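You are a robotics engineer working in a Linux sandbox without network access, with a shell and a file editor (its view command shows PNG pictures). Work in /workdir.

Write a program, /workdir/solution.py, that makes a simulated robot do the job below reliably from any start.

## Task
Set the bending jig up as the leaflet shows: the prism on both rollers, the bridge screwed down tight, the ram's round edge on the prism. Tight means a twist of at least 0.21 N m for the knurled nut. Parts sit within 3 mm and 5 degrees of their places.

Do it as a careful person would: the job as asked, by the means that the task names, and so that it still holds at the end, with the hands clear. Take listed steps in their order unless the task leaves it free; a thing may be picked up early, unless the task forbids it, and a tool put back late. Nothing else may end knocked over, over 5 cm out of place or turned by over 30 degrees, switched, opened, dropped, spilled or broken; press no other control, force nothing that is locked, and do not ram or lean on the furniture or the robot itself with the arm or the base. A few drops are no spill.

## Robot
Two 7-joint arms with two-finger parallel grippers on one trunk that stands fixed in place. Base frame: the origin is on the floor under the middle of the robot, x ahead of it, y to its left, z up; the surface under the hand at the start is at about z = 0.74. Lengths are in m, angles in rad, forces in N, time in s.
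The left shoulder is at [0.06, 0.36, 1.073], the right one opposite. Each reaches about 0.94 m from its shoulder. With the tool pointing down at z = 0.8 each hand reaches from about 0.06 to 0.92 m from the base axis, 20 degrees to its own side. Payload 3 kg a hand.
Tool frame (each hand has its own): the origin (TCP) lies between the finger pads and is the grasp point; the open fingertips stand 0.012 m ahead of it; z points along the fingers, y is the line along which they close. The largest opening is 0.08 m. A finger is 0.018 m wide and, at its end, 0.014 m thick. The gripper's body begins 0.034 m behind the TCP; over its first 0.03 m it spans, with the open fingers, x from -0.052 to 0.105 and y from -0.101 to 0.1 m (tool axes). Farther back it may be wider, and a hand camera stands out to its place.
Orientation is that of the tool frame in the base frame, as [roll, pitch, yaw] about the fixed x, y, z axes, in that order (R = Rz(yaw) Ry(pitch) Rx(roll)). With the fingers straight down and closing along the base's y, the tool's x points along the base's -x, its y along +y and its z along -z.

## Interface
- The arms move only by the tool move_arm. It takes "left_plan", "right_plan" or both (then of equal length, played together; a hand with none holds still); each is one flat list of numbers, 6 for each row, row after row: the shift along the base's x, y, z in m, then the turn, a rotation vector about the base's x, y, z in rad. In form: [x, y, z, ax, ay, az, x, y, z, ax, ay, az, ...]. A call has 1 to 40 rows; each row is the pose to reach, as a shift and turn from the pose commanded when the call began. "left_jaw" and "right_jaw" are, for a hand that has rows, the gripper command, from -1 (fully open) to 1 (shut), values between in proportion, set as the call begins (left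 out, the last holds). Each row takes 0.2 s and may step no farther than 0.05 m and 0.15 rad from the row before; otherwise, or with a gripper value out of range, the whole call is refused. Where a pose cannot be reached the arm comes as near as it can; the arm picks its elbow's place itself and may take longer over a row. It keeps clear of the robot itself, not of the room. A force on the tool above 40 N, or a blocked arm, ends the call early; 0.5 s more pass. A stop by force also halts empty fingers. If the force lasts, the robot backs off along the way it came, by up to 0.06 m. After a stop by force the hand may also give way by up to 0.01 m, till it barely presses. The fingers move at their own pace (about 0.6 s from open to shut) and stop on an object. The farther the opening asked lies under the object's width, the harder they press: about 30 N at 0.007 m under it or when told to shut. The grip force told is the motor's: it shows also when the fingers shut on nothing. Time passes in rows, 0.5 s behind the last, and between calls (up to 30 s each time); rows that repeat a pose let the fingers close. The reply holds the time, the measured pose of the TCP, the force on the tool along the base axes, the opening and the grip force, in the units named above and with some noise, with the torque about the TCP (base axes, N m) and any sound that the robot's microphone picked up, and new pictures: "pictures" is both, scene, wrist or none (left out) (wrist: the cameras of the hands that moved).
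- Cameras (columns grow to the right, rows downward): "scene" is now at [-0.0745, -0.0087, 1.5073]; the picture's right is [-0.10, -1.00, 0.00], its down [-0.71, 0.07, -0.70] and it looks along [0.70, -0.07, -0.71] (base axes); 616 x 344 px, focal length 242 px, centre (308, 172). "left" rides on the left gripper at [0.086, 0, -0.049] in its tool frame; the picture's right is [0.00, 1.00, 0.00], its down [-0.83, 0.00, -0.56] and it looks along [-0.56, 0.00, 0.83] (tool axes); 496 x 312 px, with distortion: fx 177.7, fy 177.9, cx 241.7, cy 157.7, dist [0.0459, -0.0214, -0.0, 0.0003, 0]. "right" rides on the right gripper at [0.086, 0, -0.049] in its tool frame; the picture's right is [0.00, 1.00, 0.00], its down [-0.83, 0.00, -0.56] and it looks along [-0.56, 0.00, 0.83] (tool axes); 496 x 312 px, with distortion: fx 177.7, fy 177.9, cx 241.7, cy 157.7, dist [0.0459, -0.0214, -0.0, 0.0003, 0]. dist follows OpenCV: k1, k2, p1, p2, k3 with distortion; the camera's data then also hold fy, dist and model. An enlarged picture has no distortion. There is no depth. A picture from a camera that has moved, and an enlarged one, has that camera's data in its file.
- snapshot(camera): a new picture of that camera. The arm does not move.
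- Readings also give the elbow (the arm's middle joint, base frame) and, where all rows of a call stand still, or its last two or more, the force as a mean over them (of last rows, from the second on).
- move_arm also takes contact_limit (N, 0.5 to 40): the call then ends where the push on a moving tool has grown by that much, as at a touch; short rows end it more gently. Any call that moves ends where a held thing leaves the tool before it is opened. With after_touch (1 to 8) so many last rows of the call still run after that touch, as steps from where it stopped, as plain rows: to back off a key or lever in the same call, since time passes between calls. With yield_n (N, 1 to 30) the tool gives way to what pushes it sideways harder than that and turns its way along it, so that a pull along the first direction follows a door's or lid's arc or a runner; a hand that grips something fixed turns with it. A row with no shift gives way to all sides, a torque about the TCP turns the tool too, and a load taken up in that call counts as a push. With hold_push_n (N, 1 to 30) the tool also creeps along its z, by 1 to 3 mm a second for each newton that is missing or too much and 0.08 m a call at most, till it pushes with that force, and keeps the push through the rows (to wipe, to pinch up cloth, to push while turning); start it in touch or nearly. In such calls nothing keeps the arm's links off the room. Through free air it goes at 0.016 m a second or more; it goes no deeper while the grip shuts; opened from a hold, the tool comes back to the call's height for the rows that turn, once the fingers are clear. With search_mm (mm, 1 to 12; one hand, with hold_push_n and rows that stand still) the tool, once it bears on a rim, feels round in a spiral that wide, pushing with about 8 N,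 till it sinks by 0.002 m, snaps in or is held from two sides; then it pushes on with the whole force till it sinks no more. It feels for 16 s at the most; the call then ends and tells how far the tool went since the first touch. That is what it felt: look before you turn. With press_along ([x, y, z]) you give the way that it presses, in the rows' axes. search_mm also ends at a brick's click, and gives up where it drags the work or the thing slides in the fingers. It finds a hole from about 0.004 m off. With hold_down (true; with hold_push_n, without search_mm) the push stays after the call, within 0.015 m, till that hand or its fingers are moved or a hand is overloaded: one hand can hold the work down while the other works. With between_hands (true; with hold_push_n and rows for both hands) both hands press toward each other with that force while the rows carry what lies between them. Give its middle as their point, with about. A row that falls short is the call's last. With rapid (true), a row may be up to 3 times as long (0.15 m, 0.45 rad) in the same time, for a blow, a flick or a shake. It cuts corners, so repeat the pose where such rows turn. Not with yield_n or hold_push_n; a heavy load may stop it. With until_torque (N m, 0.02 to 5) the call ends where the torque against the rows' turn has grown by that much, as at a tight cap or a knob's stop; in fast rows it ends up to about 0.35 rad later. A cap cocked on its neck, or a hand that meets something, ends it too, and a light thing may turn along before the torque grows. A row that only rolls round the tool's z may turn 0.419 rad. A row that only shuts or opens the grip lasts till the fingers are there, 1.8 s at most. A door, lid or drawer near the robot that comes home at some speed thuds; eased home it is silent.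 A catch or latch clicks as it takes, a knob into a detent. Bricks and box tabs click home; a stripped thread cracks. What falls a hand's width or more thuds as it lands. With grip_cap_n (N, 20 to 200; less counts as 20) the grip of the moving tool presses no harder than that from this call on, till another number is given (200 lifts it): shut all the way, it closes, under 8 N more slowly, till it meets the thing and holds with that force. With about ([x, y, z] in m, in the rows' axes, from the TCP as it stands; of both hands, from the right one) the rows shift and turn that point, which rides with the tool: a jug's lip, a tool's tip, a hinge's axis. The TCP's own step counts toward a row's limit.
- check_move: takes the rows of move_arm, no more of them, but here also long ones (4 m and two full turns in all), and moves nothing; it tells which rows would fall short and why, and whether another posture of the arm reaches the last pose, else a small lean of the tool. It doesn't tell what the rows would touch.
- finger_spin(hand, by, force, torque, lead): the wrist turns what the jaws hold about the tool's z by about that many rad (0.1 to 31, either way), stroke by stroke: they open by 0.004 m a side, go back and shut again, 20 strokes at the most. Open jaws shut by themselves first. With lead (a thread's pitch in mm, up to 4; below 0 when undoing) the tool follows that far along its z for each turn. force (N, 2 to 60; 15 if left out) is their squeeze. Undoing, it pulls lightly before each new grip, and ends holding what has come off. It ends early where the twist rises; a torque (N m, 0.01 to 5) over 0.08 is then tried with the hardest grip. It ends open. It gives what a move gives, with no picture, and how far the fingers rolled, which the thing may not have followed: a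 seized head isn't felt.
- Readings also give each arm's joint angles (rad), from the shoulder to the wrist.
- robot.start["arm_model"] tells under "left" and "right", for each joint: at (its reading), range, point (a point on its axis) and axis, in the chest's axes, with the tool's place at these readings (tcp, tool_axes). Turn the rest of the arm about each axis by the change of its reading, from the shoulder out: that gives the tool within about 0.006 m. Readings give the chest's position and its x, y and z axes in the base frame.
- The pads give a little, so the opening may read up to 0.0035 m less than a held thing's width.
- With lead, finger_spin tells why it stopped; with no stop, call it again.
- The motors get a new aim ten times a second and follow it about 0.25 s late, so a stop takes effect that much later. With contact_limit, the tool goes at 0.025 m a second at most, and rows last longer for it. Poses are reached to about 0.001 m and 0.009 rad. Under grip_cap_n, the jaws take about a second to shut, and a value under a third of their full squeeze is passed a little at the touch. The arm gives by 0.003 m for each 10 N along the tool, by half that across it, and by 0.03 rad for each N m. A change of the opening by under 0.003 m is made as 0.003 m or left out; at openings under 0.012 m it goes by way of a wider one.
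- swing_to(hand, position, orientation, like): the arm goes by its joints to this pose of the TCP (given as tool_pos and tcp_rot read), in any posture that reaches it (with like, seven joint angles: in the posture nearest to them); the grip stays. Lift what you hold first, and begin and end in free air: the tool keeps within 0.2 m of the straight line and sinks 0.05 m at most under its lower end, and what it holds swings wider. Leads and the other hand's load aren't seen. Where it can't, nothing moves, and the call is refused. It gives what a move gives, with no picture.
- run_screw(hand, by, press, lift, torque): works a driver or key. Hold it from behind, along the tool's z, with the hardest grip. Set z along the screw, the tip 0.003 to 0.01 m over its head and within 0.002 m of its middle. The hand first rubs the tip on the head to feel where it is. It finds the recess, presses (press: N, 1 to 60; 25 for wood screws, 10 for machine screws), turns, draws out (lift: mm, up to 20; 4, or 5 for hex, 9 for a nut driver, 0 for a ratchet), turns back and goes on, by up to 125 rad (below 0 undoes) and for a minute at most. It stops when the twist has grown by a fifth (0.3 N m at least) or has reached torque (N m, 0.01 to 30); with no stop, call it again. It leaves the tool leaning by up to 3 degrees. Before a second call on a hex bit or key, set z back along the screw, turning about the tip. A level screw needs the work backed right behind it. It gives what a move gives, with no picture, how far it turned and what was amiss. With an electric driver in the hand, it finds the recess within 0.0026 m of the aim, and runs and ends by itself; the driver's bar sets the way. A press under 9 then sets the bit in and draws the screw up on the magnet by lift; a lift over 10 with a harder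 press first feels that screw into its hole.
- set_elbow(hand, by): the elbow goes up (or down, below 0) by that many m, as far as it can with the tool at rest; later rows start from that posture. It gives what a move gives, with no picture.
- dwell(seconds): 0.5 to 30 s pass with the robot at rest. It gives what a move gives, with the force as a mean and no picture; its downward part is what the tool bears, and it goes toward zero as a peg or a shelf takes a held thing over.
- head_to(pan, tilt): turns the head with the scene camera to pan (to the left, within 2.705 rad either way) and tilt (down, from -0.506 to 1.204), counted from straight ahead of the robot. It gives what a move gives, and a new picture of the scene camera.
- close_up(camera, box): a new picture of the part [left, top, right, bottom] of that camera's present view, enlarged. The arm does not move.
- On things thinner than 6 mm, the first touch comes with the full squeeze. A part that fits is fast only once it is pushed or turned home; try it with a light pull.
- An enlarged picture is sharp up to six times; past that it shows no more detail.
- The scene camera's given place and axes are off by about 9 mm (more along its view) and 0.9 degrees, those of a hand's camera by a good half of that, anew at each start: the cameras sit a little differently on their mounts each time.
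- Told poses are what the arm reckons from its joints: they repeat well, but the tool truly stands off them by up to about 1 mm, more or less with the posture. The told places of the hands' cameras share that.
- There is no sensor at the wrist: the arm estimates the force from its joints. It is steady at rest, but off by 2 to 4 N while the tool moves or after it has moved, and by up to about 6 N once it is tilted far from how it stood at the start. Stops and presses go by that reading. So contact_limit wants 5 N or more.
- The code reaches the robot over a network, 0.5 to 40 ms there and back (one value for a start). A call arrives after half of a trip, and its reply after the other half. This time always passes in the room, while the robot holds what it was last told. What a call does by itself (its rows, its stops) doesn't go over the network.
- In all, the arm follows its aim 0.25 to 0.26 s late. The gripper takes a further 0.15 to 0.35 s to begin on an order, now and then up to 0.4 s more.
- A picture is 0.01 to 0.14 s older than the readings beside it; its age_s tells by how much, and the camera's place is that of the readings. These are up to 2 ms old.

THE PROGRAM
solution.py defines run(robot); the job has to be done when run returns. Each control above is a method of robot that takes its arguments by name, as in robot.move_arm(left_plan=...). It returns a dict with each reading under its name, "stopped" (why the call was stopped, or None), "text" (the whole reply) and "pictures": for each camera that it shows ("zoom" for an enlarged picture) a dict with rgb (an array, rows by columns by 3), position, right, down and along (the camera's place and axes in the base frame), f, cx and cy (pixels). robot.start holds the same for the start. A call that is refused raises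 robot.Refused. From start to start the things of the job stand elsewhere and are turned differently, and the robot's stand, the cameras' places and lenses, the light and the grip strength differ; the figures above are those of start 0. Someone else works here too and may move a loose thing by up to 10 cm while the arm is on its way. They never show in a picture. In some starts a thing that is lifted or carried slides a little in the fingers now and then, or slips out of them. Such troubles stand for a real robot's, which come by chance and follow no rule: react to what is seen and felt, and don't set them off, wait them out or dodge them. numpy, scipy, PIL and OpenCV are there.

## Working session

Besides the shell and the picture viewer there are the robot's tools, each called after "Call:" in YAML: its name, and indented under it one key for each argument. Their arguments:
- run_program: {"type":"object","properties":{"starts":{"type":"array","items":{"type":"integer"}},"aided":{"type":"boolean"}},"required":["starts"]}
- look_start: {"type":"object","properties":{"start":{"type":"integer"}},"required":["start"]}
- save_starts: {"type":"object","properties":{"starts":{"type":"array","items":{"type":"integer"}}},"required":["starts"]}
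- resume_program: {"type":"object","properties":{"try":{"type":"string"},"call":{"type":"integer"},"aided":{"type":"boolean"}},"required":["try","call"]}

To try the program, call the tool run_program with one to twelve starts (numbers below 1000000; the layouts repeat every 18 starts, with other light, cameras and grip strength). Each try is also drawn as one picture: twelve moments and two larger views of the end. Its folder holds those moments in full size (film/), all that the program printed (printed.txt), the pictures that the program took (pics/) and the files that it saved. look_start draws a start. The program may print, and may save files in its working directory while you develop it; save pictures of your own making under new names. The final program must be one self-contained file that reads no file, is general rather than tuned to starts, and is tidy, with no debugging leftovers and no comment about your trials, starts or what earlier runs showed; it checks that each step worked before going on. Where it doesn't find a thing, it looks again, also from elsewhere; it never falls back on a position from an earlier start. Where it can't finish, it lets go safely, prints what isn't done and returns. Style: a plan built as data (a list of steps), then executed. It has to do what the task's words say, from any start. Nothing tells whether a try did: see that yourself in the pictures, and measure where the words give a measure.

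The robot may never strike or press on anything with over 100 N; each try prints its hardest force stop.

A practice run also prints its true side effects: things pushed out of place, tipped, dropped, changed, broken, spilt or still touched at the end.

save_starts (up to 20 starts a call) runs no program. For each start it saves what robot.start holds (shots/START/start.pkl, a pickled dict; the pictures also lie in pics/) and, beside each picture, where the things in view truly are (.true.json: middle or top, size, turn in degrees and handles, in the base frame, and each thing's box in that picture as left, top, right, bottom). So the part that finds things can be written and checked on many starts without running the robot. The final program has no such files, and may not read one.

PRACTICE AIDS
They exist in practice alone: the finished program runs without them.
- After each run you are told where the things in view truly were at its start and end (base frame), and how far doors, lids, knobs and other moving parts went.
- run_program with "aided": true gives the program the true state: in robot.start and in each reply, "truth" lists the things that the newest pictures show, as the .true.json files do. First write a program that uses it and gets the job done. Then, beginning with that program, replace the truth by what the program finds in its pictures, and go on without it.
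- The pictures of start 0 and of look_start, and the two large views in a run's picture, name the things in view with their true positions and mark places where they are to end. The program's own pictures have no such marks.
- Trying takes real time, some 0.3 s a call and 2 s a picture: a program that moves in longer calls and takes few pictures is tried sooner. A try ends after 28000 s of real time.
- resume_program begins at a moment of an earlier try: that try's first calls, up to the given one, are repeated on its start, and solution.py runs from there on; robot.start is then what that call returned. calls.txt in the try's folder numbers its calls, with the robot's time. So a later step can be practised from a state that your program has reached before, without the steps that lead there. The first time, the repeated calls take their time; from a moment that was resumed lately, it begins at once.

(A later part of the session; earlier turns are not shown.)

View /workdir/tmp/m.png

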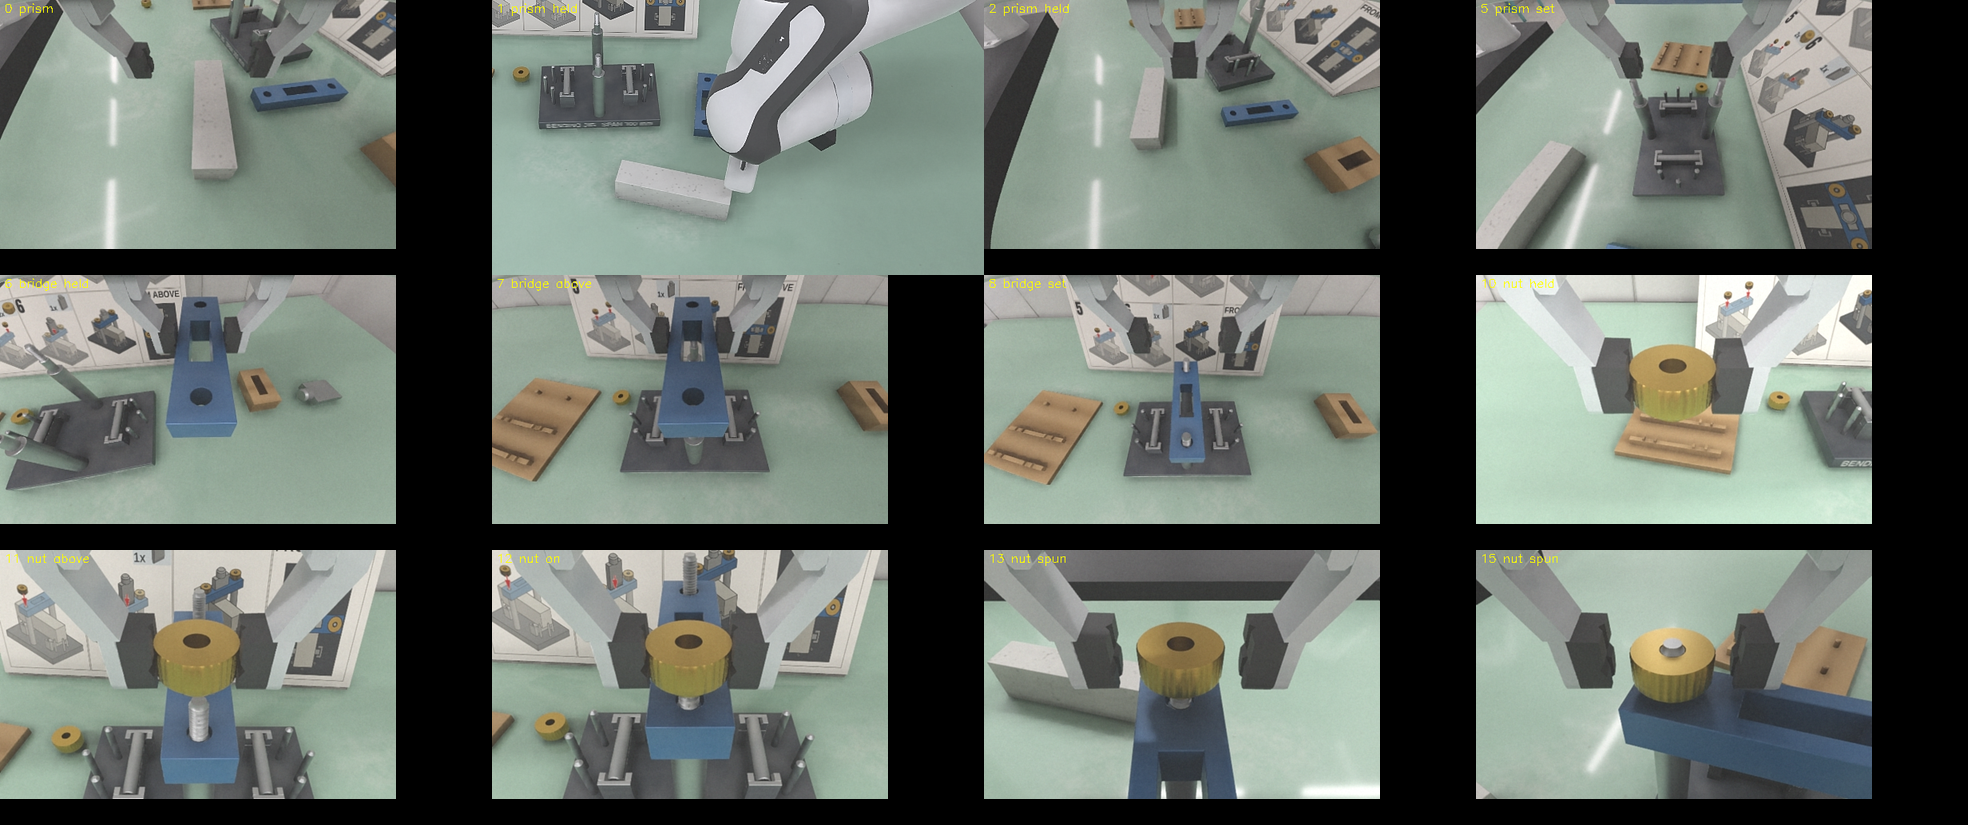

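```bash
cd /workdir && ls && cat src/a_geom.py
```

```text
base_dev.py
dev.py
exp.sh
mont.py
pics
runs
shots
solution.py
src
start0
tmp
import itertools

import cv2
import numpy as np
from scipy.spatial import ConvexHull
from scipy.spatial.transform import Rotation

HANDS = ("left", "right")
X, Y, Z = np.eye(3)
deg = np.radians


# ---------------------------------------------------------------- frames

def frame(p=(0, 0, 0), R=None):
    T = np.eye(4)
    T[:3, 3] = p
    if R is not None:
        T[:3, :3] = R
    return T


def rot(vector):
    return cv2.Rodrigues(np.asarray(vector, float))[0]


def rotvec(R):
    return Rotation.from_matrix(R[:3, :3]).as_rotvec()


def turn(axis, angle):
    return frame(R=rot(np.multiply(axis, angle)))


def shift(x=0.0, y=0.0, z=0.0):
    return frame((x, y, z))


def twist(v):
    return frame(v[:3], rot(v[3:]))


def inv(T):
    return frame(-T[:3, :3].T @ T[:3, 3], T[:3, :3].T)


def apply(T, points):
    return np.asarray(points, float) @ T[:3, :3].T + T[:3, 3]


def unit(v):
    return v / np.maximum(np.linalg.norm(v, axis=-1, keepdims=True), 1e-12)


def heading(v):
    return np.arctan2(v[1], v[0])


def angle_between(a, b):
    return np.arccos(np.clip(unit(a) @ unit(b), -1, 1))


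def apart(A, B):
    """Distance and angle between two frames."""
    return np.linalg.norm(A[:3, 3] - B[:3, 3]), np.linalg.norm(rotvec(A[:3, :3] @ B[:3, :3].T))


def between(A, B, s):
    w = rotvec(B[:3, :3] @ A[:3, :3].T)
    return frame(A[:3, 3] + s * (B[:3, 3] - A[:3, 3]), rot(s * w) @ A[:3, :3])


# ---------------------------------------------------------------- shapes

def ring(radius, z, n=16):
    a = np.arange(n) * 2 * np.pi / n
    return np.c_[radius * np.cos(a), radius * np.sin(a), np.full(n, z)]


def corners(xs, ys, zs):
    return np.array(list(itertools.product(xs, ys, zs)), float)


class Shape:
    """Convex solids, which hide and collide, and the lines that a camera sees of them."""

    def __init__(self):
        self.solids, self.lines, self.circles, self.cones = [], [], [], []
        self._planes = self._skin = None

    def solid(self, points, drawn=True):
        hull = ConvexHull(points)
        _, first, face = np.unique(np.round(hull.equations, 5) + 0.0, axis=0, return_index=True,
                                   return_inverse=True)
        self.solids.append((hull.equations[first], hull.points[hull.simplices]))
        for i, (corner, others) in enumerate(zip(hull.simplices, hull.neighbors)):
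            for k, j in enumerate(others):
                if drawn and j > i and hull.equations[i, :3] @ hull.equations[j, :3] < 0.9:
                    self.lines.append(hull.points[np.delete(corner, k)])
        return self

    def box(self, xs, ys, zs, drawn=True):
        return self.solid(corners(xs, ys, zs), drawn)

    def round(self, profile, at=np.eye(4), drawn=True, rims=None):
        """A convex solid of revolution about the z of `at`, from (radius, z) pairs."""
        self.solid(apply(at, np.vstack([ring(r, z) for r, z in profile])), False)
        if drawn:
            self.circles += [(at, r, z) for i, (r, z) in enumerate(profile) if rims is None or i in rims]
            self.cones += [(at, a[0], a[1], b[1]) for a, b in zip(profile, profile[1:]) if a[0] == b[0]]
        return self

    def circle(self, radius, z, at=np.eye(4)):
        self.circles.append((at, radius, z))
        return self

    def polyline(self, points):
        self.lines += [np.array(pair, float) for pair in zip(points, points[1:])]
        return self

    @property
    def vertices(self):
        return np.unique(np.vstack([t.reshape(-1, 3) for _, t in self.solids]), axis=0)

    @property
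    def planes(self):
        if self._planes is None:
            sizes = [len(p) for p, _ in self.solids]
            self._planes = np.vstack([p for p, _ in self.solids]), np.cumsum([0] + sizes[:-1])
        return self._planes

    def skin(self, step=0.004):
        """Points all over the surface."""
        if self._skin is None:
            points = []
            for a, b, c in np.vstack([t for _, t in self.solids]):
                a, b, c = max(((a, b, c), (b, c, a), (c, a, b)), key=lambda t: -np.linalg.norm(t[1] - t[2]))
                nu, nv = (int(np.linalg.norm(d) / step * 1.5) + 2 for d in (b - a, c - b))
                u, v = np.mgrid[0:1:nu * 1j, 0:1:nv * 1j].reshape(2, -1, 1)
                points.append(a + u * (b - a) + u * v * (c - b))
            points = np.vstack(points)
            self._skin = points[np.unique(np.round(points / step), axis=0, return_index=True)[1]]
        return self._skin

    def distance(self, points):
        """A lower bound of each point's distance; below zero inside."""
        planes, starts = self.planes
        return np.maximum.reduceat(points @ planes[:, :3].T + planes[:, 3], starts, axis=1).min(axis=1)

    def hides(self, eye, points, inset=0.0004):
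        """Which points have a solid between them and the eye."""
        planes, starts = self.planes
        near = planes[:, :3] @ eye + planes[:, 3] + inset
        far = points @ planes[:, :3].T + planes[:, 3] + inset
        t = near / np.where(near == far, 1e-12, near - far)
        enter = np.where(near > 0, np.where(far > 0, 2.0, t), 0.0)
        leave = np.where((near <= 0) & (far > 0), t, 1.0)
        return (np.maximum.reduceat(enter, starts, axis=1) < np.minimum.reduceat(leave, starts, axis=1)).any(axis=1)

    def outline(self, eye, step):
        """Points and directions of the lines that are seen from the eye."""
        lines, points, ways = list(self.lines), [], []
        for at, r, z0, z1 in self.cones:
            e = apply(inv(at), eye)
            spread = np.arccos(min(1.0, r / max(np.hypot(e[0], e[1]), 1e-9)))
            for a in (heading(e) - spread, heading(e) + spread):
                lines.append(apply(at, [[r * np.cos(a), r * np.sin(a), z] for z in (z0, z1)]))
        for a, b in lines:
            n = int(np.linalg.norm(b - a) / step)
            points.append(a + (b - a) * (np.arange(n)[:, None] + 0.5) / max(n, 1))
            ways.append(np.tile(unit(b - a), (n, 1)))
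        for at, r, z in self.circles:
            rim = ring(r, z, max(6, int(2 * np.pi * r / step)))
            points.append(apply(at, rim))
            ways.append(unit(np.cross(Z, rim)) @ at[:3, :3].T)
        points, ways = np.vstack(points), np.vstack(ways)
        seen = ~self.hides(eye, points) if self.solids else np.ones(len(points), bool)
        return points[seen], ways[seen]


# ---------------------------------------------------------------- pictures

class Mount:
    """How a camera truly sits, against its told place."""

    def __init__(self):
        self.pose = np.eye(4)


class View:
    """A picture with its camera's geometry."""

    def __init__(self, picture, mount, tool=None):
        self.rgb = np.asarray(picture["rgb"])
        self.smooth = cv2.GaussianBlur(self.rgb.astype(np.float32), (0, 0), 0.7)
        axes = np.column_stack([picture[k] for k in ("right", "down", "along")])
        self.told = frame(picture["position"], Rotation.from_matrix(axes).as_matrix())
        self.mount, self.tool = mount, tool
        self.focal = np.array([picture["f"], picture.get("fy", picture["f"])])
        self.centre = np.array([picture["cx"], picture["cy"]]) - 0.5
        self.dist = picture.get("dist", (0.0, 0.0))[:2]
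        self.size = np.array(self.rgb.shape[1::-1])

    @property
    def pose(self):
        return self.told @ self.mount.pose

    def project(self, points):
        q = apply(inv(self.pose), points)
        xy = q[..., :2] / np.maximum(q[..., 2:], 1e-3)
        r2 = np.minimum((xy ** 2).sum(axis=-1, keepdims=True), 3.0)
        return xy * (1 + self.dist[0] * r2 + self.dist[1] * r2 ** 2) * self.focal + self.centre

    def rays(self, pixels):
        bent = xy = (np.asarray(pixels, float) - self.centre) / self.focal
        for _ in range(6):
            r2 = np.minimum((xy ** 2).sum(axis=-1, keepdims=True), 3.0)
            xy = bent / (1 + self.dist[0] * r2 + self.dist[1] * r2 ** 2)
        return np.concatenate([xy, np.ones_like(xy[..., :1])], axis=-1) @ self.pose[:3, :3].T

    def on_level(self, pixels, z):
        rays, eye = self.rays(pixels), self.pose[:3, 3]
        return eye + rays * (z - eye[2]) / np.minimum(rays[..., 2:], -1e-3)

    def inside(self, pixels, border=2):
        return ((pixels > border) & (pixels < self.size - 1 - border)).all(axis=-1)

    def pixel_size(self, point):
        return max(apply(inv(self.pose), point)[2], 0.03) / self.focal[0]

    def sample(self, pixels, image=None):
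        flat = pixels.astype(np.float32).reshape(len(pixels), -1, 2)
        image = self.smooth if image is None else image
        values = cv2.remap(image, flat, None, cv2.INTER_LINEAR, borderMode=cv2.BORDER_REPLICATE)
        return values.reshape(pixels.shape[:-1] + image.shape[2:])


class Thing:
    def __init__(self, kind, shape, pose):
        self.kind, self.shape, self.pose = kind, shape, pose

    @property
    def place(self):
        return self.pose[:3, 3]

    def hides(self, eye, points, inset=-0.001):
        back = inv(self.pose)
        return self.shape.hides(apply(back, eye), apply(back, points), inset)


class Edges:
    """A thing's lines in a view, and the picture's steps of colour across them."""

    def __init__(self, view, thing, reach, screens=(), spacing=5):
        self.view, self.thing = view, thing
        eye = view.pose[:3, 3]
        self.scale = view.pixel_size(thing.place)
        points, ways = thing.shape.outline(apply(inv(thing.pose), eye), spacing * self.scale)
        world = apply(thing.pose, points)
        pixels = view.project(world)
        along = view.project(apply(thing.pose, points + 1e-4 * ways)) - pixels
        keep = view.inside(pixels, 3) & (np.linalg.norm(along, axis=1) > 0.25e-4 / self.scale)
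        for screen in screens:
            if screen is not thing and keep.any():
                keep[keep] = ~screen.hides(eye, world[keep])
        self.points, self.pixels, along = points[keep], pixels[keep], unit(along[keep])
        self.normals = along[:, ::-1] * (1, -1)
        self.reach = int(np.clip(reach / self.scale, 3, 120))
        self.steps = np.zeros((0, 2 * self.reach + 1))
        if keep.any():
            across = np.arange(-self.reach - 1, self.reach + 2)[None, :, None] * self.normals[:, None]
            colour = sum(view.sample(self.pixels[:, None] + across + k * along[:, None]) for k in (-1.5, 0, 1.5)) / 3
            light = 40 + colour.mean(axis=2)
            change = np.linalg.norm(colour[:, 2:] - colour[:, :-2], axis=2) / light[:, 1:-1]
            self.steps = change / (change + 0.1)

    def offsets(self):
        """How far each line has moved across itself since the picture was sampled, in pixels."""
        moved = self.view.project(apply(self.thing.pose, self.points)) - self.pixels
        return (moved * self.normals).sum(axis=1)

    def nearest(self, offsets, width):
        """The likeliest step near each offset, and its weight."""
        s = self.steps
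        peak = (s[:, 1:-1] >= s[:, :-2]) & (s[:, 1:-1] > s[:, 2:]) & (s[:, 1:-1] > 0.25)
        bend = np.minimum(s[:, :-2] - 2 * s[:, 1:-1] + s[:, 2:], -1e-6)
        where = np.arange(1 - self.reach, self.reach) + np.clip(0.5 * (s[:, :-2] - s[:, 2:]) / bend, -0.5, 0.5)
        weight = peak * s[:, 1:-1] ** 2 / (1 + ((where - offsets[:, None]) / width) ** 2) ** 2
        best = np.arange(len(s)), weight.argmax(axis=1)
        return where[best], weight[best]

    def support(self):
        """The share of the lines that the picture bears out."""
        if not len(self.points):
            return 0.0
        offsets, width = self.offsets(), max(1.2, 0.0005 / self.scale)
        where, weight = self.nearest(offsets, width)
        return float(np.mean((weight > 0) & (np.abs(where - offsets) < width)))


class Freedom:
    """Ways in which a pose may change: twists in the frame `about`, scaled to what is expected."""

    def __init__(self, owner, spread, about=None):
        self.owner, self.first = owner, owner.pose.copy()
        self.about = self.first if about is None else about
        self.twists = np.diag(np.asarray(spread, float))[np.flatnonzero(spread)]
        self.value = np.zeros(len(self.twists))

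    def set(self, value):
        self.value = np.array(value, float)
        self.owner.pose = self.about @ twist(self.value @ self.twists) @ inv(self.about) @ self.first


def slopes(edges, freedoms):
    """The offsets of all lines, and how they change with each freedom."""
    base, columns = np.concatenate([e.offsets() for e in edges]), []
    for freedom in freedoms:
        value = freedom.value
        for step in 0.01 * np.eye(len(value)):
            freedom.set(value + step)
            columns.append((np.concatenate([e.offsets() for e in edges]) - base) / 0.01)
        freedom.set(value)
    return base, np.column_stack(columns)


def fit(pairs, freedoms, widths=(0.002, 0.001, 0.0005, 0.0003)):
    """Moves the poses till the lines of each (view, thing, screens) lie on the picture's; gives their support."""
    for width in widths:
        edges = [Edges(view, thing, 3 * width, screens) for view, thing, screens in pairs]
        used = [e for e in edges if len(e.points)]
        for _ in range(4 if used else 0):
            base, J = slopes(used, freedoms)
            parts = np.split(base, np.cumsum([len(e.points) for e in used])[:-1])
            found = [e.nearest(o, max(0.8, width / e.scale)) for e, o in zip(used, parts)]
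            where, weight = (np.concatenate(v) for v in zip(*found))
            value = np.concatenate([f.value for f in freedoms])
            JW = J.T * weight * 0.1
            value += np.linalg.solve(JW @ J + np.eye(len(value)), JW @ (where - base) - value)
            for f, v in zip(freedoms, np.split(value, np.cumsum([len(f.value) for f in freedoms])[:-1])):
                f.set(v)
    return [e.support() for e in edges]


def sweep(view, thing, freedom, screens=(), counts=15):
    """Tries a grid of values within a freedom's spread and takes the one that the picture bears out best."""
    size = np.abs(thing.shape.vertices).max()
    reach = sum(np.linalg.norm(t[:3]) + size * np.linalg.norm(t[3:]) for t in freedom.twists) * 0.8
    edges = Edges(view, thing, reach, screens)
    if len(edges.points) < 8:
        return
    _, J = slopes([edges], [freedom])
    counts = np.broadcast_to(counts, len(freedom.value))
    grid = np.array(list(itertools.product(*(np.linspace(-1, 1, n) for n in counts))))
    blur = max(1, int(np.max(np.abs(J).mean(axis=0) / counts)))
    steps = cv2.blur(cv2.dilate(edges.steps, np.ones((1, 2 * blur + 1))), (3, 1))
    index = np.clip(np.rint(grid @ J.T).astype(int) + edges.reach, 0, 2 * edges.reach)
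    score = steps[np.arange(len(steps)), index].mean(axis=1) - 0.01 * (grid ** 2).sum(axis=1)
    freedom.set(freedom.value + grid[score.argmax()])
```

```bash
cd /workdir && cat src/b_models.py && cat dev.py && cat exp.sh && cat tmp/exp_base.py && cat tmp/show.py && cat mont.py
```

```text
# ---------------------------------------------------------------- the things of the job
# Each lies in its own frame with z up from its underside. The jig's x runs along the prism, its y along the bridge.

POST_Y, SPAN_X = 0.048, 0.05
ROLLER_Z, PRISM_Z, BRIDGE_Z, NUT_Z, RAM_Z, STUD_Z = 0.039, 0.044, 0.1043, 0.1223, 0.084, 0.14
HOLDER_FLOOR = 0.005
CAMERA = frame((0.086, 0, -0.0485), rot(-0.5975 * Y) @ rot(np.pi / 2 * Z))


def rectangle(x, y, z):
    return [(-x, -y, z), (x, -y, z), (x, y, z), (-x, y, z), (-x, -y, z)]


def jig_shape():
    s = Shape().box((-0.095, 0.095), (-0.065, 0.065), (0, 0.016))
    for k in (-1, 1):
        post, x = shift(y=k * POST_Y), k * SPAN_X
        s.round([(0.0089, 0.016), (0.0089, BRIDGE_Z)], post, rims=[1])
        s.round([(0.005, BRIDGE_Z), (0.005, 0.1213)], post, rims=[0])
        s.round([(0.004, 0.1213), (0.004, 0.138), (0.003, STUD_Z)], post, rims=[2])
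        s.box((x - 0.004, x + 0.004), (-0.024, 0.024), (0.016, 0.034))
        for j in (-1, 1):
            s.box((x - 0.011, x + 0.011), (j * 0.0308, j * 0.034), (0.016, 0.042))
            s.box((x - 0.011, x + 0.011), (j * 0.024, j * 0.0308), (0.016, 0.034))
            for i in (-1, 1):
                s.box((x + i * 0.0056, x + i * 0.011), (j * 0.024, j * 0.0308), (0.034, 0.042))
        for px, py in ((0.072, 0.024), (0.072, -0.024), (0.084, 0)):
            s.round([(0.003, 0.016), (0.003, 0.0527), (0.0012, 0.0543)], shift(k * px, py), rims=[1])
    return s


def board_shape():
    s = Shape().box((-0.07, 0.07), (-0.075, 0.075), (0, 0.0078))
    for y in (-0.057, -0.013):
        s.box((-0.055, 0.055), (y - 0.003, y + 0.003), (0.0078, 0.0157))
        for x in (-0.038, -0.022, 0.022, 0.038):
            s.box((x - 0.002, x + 0.002), (y - 0.003, y + 0.003), (0.0157, 0.02), drawn=False)
    for x in (-0.03, 0.03):
        s.round([(0.003, 0.0078), (0.003, 0.015)], shift(x, 0.045))
    return s


def bridge_shape():
    s = Shape().box((-0.016, 0.016), (-0.063, 0.063), (0, 0.018))
    for z in (0, 0.018):
        s.polyline(rectangle(0.008, 0.0226, z)).circle(0.0054, z, shift(y=POST_Y)).circle(0.0054, z, shift(y=-POST_Y))
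    return s


def ram_shape():
    nose = [(0.005 * np.cos(a), 0.005 - 0.005 * np.sin(a)) for a in np.linspace(0.2, np.pi / 2, 5)]
    side = [(k * x, z) for x, z in [(0.0075, 0.062), (0.0075, 0.012)] + nose for k in (-1, 1)]
    s = Shape().solid(np.array([(x, y, z) for x, z in side for y in (-0.0218, 0.0218)]))
    s.polyline([(0, -0.0218, 0), (0, 0.0218, 0)])
    return s.round([(0.012, 0.062), (0.012, 0.0742), (0.0096, 0.077)])


def nut_shape():
    s = Shape().round([(0.0138, 0.005), (0.0138, 0.015)]).round([(0.008, 0), (0.008, 0.005)], rims=[0])
    return s.circle(0.0042, 0.015).circle(0.0042, 0)


SHAPES = {
    "jig": jig_shape(),
    "board": board_shape(),
    "holder": Shape().box((-0.025, 0.025), (-0.04, 0.04), (0, 0.028)).polyline(rectangle(0.008, 0.023, 0.028)),
    "roller": Shape().round([(0.005, -0.03), (0.005, 0.03)], shift(z=0.005) @ turn(X, np.pi / 2)),
    "prism": Shape().box((-0.08, 0.08), (-0.02, 0.02), (0, 0.04)),
    "bridge": bridge_shape(),
    "nut": nut_shape(),
    "ram": ram_shape(),
}


def body_shape():
    """The gripper without its fingers, in the tool's frame."""
    s = Shape().solid(np.vstack([corners((-0.016, 0.016), (-0.095, 0.095), (-0.034,)),
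                                 corners((-0.02, 0.02), (-0.101, 0.101), (-0.04, -0.1))]), False)
    s.box((-0.052, -0.028), (-0.016, 0.016), (-0.081, -0.044), False)
    s.solid(apply(CAMERA, corners((-0.015, 0.015), (-0.014, 0.014), (-0.028, 0.002))), False)
    s.solid(np.vstack([corners((0.025,), (-0.006, 0.006), (-0.104, -0.088)),
                       corners((0.08,), (-0.006, 0.006), (-0.08, -0.064))]), False)
    s.round([(0.032, -0.11), (0.032, -0.09)], drawn=False).round([(0.045, -0.19), (0.045, -0.11)], drawn=False)
    return s.box((-0.022, 0.022), (-0.104, 0.104), (-0.14, -0.1), False)


def finger_shape(gap):
    """Both fingers at an opening; the lines are the dark pads' edges that the hand's camera sees."""
    s, g = Shape(), gap / 2
    for k in (-1, 1):
        s.box((-0.0088, 0.0088), (k * g, k * (g + 0.0142)), (-0.0055, 0.012), False)
        s.solid(np.vstack([corners((-0.0088, 0.0088), (k * (g + 0.007), k * (g + 0.0142)), (-0.0055,)),
                           corners((-0.0105, 0.0105), (k * (g + 0.01), k * (g + 0.026)), (-0.023, -0.034))]), False)
        inner, outer = k * (g + 0.002), k * (g + 0.0097)
        s.polyline([(0.0088, inner, 0.012), (0.0088, outer, 0.012), (0.0088, outer, -0.0055), (0.0088, inner, -0.0055)])
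        s.polyline([(-0.0088, inner, -0.0055), (-0.0088, k * (g + 0.007), -0.0055)])
    return s


BODY = body_shape()
import pickle,glob,sys,json
import numpy as np, cv2
from mont import mont
def load(*names):
    g={}
    for n in names or sorted(glob.glob('/workdir/src/[a-y]_*.py')):
        exec(compile(open(n).read(),n,'exec'),g)
    return g
def overlay(G,view,things,scale=2,screens=(),flip=True,col=(255,0,0),text=''):
    im=cv2.resize(view.rgb,None,fx=scale,fy=scale,interpolation=cv2.INTER_CUBIC)
    for t in things:
        e=G['Edges'](view,t,0.001,screens,spacing=3)
        for p in e.pixels:
            q=((p+0.5)*scale-0.5)
            im[int(round(q[1])),int(round(q[0]))]=col
            if scale>=1.5: cv2.circle(im,(int(q[0]*16),int(q[1]*16)),10,col,-1,cv2.LINE_AA,4)
    if flip: im=np.ascontiguousarray(im[::-1,::-1])
    cv2.putText(im,text,(5,15),0,0.5,(255,255,0),1)
    return im
from scipy.spatial import cKDTree
def dimfit(G,build,D,keys,T,V,F,widths=(.001,.001,.0007,.0005,.0003,.0003),extra=None):
    g=type('g',(),G); mk=lambda d:build(type('d',(),d))
    T.shape=mk(D)
    for wd in widths:
        s=g.fit([(v,T,()) for v in V],F,(wd,wd)) if F else None
        obs=[]
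        for v in V:
            e=g.Edges(v,T,3*wd,spacing=5)
            if not len(e.points): continue
            w,wt=e.nearest(np.zeros(len(e.points)),max(.8,wd/e.scale)); obs.append((v,e,w,wt))
        def res(shape):
            out=[]
            for v,e,w,wt in obs:
                eye=g.apply(g.inv(T.pose),v.pose[:3,3]); sol=shape.solids; shape.solids=[]
                P,W=shape.outline(eye,0.0003); shape.solids=sol; tree=cKDTree(P)
                if not hasattr(e,'T0'): e.T0=W[tree.query(e.points)[1]]
                _,idx=tree.query(e.points,k=6)
                idx=idx[np.arange(len(idx)),(np.abs((W[idx]*e.T0[:,None]).sum(2))>0.9).argmax(1)]
                q=P[idx]+W[idx]*((e.points-P[idx])*W[idx]).sum(1,keepdims=True)
                out.append(((v.project(g.apply(T.pose,q))-e.pixels)*e.normals).sum(1))
            return np.concatenate(out)
        r0=res(T.shape); Jm=np.column_stack([(res(mk({**D,k:D[k]+1e-4}))-r0)/1e-4 for k in keys])
        w=np.concatenate([o[2] for o in obs]); wt=np.concatenate([o[3] for o in obs])
        dx=np.linalg.solve((Jm.T*wt)@Jm+1e6*np.eye(len(keys)),(Jm.T*wt)@(w-r0))
        for k,x in zip(keys,dx): D[k]+=x
        T.shape=mk(D)
    print(T.kind,{k:round(float(x)*1000,2) for k,x in D.items()},np.round([g.Edges(v,T,.001).support() for v in V],2),np.round(T.place,4),np.round(np.degrees(g.Rotation.from_matrix(T.pose[:3,:3]).as_euler('xyz')),2))
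cat src/a_geom.py src/b_models.py tmp/exp_base.py $1 > solution.py

import pickle
def down(p,yaw,tilt=0.0,roll=0.0):
    return frame(p,rot(Z*yaw)@rot(Y*-tilt)@rot(X*roll)@np.diag([-1.,1,-1]))
class D:
    def __init__(s,robot):
        s.r=robot; s.last=robot.start; s.log=[]; s.qlog=[]; s.truth=robot.start.get('truth')
    def tool(s,h):
        return frame(s.last[h+'_tool_pos'],Rotation.from_euler('xyz',s.last[h+'_tcp_rot']).as_matrix())
    def say(s,h,tag,goal=None):
        r=s.last; e='' if goal is None else f"err {np.round((s.tool(h)[:3,3]-goal[:3,3])*1000,1)} {np.round(rotvec(s.tool(h)@inv(goal)),3)}"
        extra=[l for l in r['text'].split('\n') if not l.startswith(('clock','left_','right_','chest','head','left joints','right joints','stop'))]
        print(tag,r['clock'],r[h+'_tool_pos'],e,'F',r[h+'_wrist_force'],'T',r[h+'_torque'],'gap',r[h+'_finger_gap'],r[h+'_finger_force'],'STOP '+str(r['stopped'])[:110] if r['stopped'] else '',extra)
    def go(s,h,*goals,step=0.03,tag='go',gap=None,hold=1,**kw):
        T0=s.tool(h); P=[T0]; q0=s.last[h+'_joint angles']
        for g in goals:
            d,a=apart(P[-1],g); n=int(max(1,np.ceil(d/step),np.ceil(a/0.14))); A=P[-1]
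            P+=[between(A,g,(i+1)/n) for i in range(n)]
        P=P[1:]+[P[-1]]*hold
        if gap is not None: kw[h+'_jaw']=float(1-gap/0.04)
        while P:
            rows=[np.r_[T[:3,3]-T0[:3,3],rotvec(T@inv(T0))] for T in P[:40]]
            s.last=s.r.move_arm(**{h+'_plan':np.ravel(rows).tolist()},**kw)
            s.qlog.append((h,q0,P[:40],s.last[h+'_joint angles'])); q0=s.last[h+'_joint angles']
            T0=P[:40][-1]; P=P[40:]
            if s.last['stopped']: break
        s.say(h,tag,goals[-1])
    def rel(s,h,rows,tag='rel',gap=None,**kw):
        if gap is not None: kw[h+'_jaw']=float(1-gap/0.04)
        s.last=s.r.move_arm(**{h+'_plan':np.ravel(rows).astype(float).tolist()},**kw); s.say(h,tag)
    def jaw(s,h,gap,**kw): s.rel(h,[[0]*6]*3,'jaw',gap=gap,**kw)
    def snap(s,cam,box=None,tag=''):
        r=s.r.snapshot(camera=cam) if box is None else s.r.close_up(camera=cam,box=box)
        s.truth=r.get('truth')
        s.log.append(dict(cam=cam,tag=tag,pic=r['pictures'][cam if box is None else 'zoom'],tool={h:s.tool(h) for h in HANDS},gap={h:s.last[h+'_finger_gap'] for h in HANDS},truth=s.truth))
        if s.truth: print('   truth',tag,[(t['name'][-6:],t['centre'],t['yaw'],t['tilt']) for t in s.truth if tag and tag.split()[0] in t['name']])
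        s.save()
    def get(s,name): return [t for t in s.truth if name in t['name']]
    def save(s): pickle.dump(s.log,open('log.pkl','wb')); pickle.dump(s.qlog,open('qlog.pkl','wb'))
def wrap(a,c=0,per=np.pi): return (a-c+per/2)%per-per/2+c
HB=[110,150,375,312]
import pickle,sys
sys.path.insert(0,'.')
from mont import mont
import cv2, numpy as np
L=pickle.load(open(sys.argv[1],'rb'))
idx=eval(sys.argv[2]); cols=int(sys.argv[3]); sc=float(sys.argv[4])
ims=[]
for i in idx:
    im=np.ascontiguousarray(L[i]['pic']['rgb'][::-1,::-1] if L[i]['cam']!='scene' else L[i]['pic']['rgb']).copy()
    cv2.putText(im,f"{i} {L[i]['tag']}",(5,15),0,0.5,(255,255,0),1); ims.append(im)
mont(ims,'tmp/m.png',cols,sc); print(len(L))
import sys
from PIL import Image
def mont(files, out, cols=2, scale=1):
    ims=[Image.open(f).convert('RGB') if isinstance(f,str) else Image.fromarray(f) for f in files]
    if scale!=1: ims=[i.resize((int(i.width*scale),int(i.height*scale)),Image.LANCZOS) for i in ims]
    w=max(i.width for i in ims); h=max(i.height for i in ims)
    rows=(len(ims)+cols-1)//cols
    M=Image.new('RGB',(w*cols,h*rows))
    for k,i in enumerate(ims): M.paste(i,((k%cols)*w,(k//cols)*h))
    M.save(out)
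if __name__=='__main__':
    mont(sys.argv[4:], sys.argv[1], int(sys.argv[2]), float(sys.argv[3]))
```

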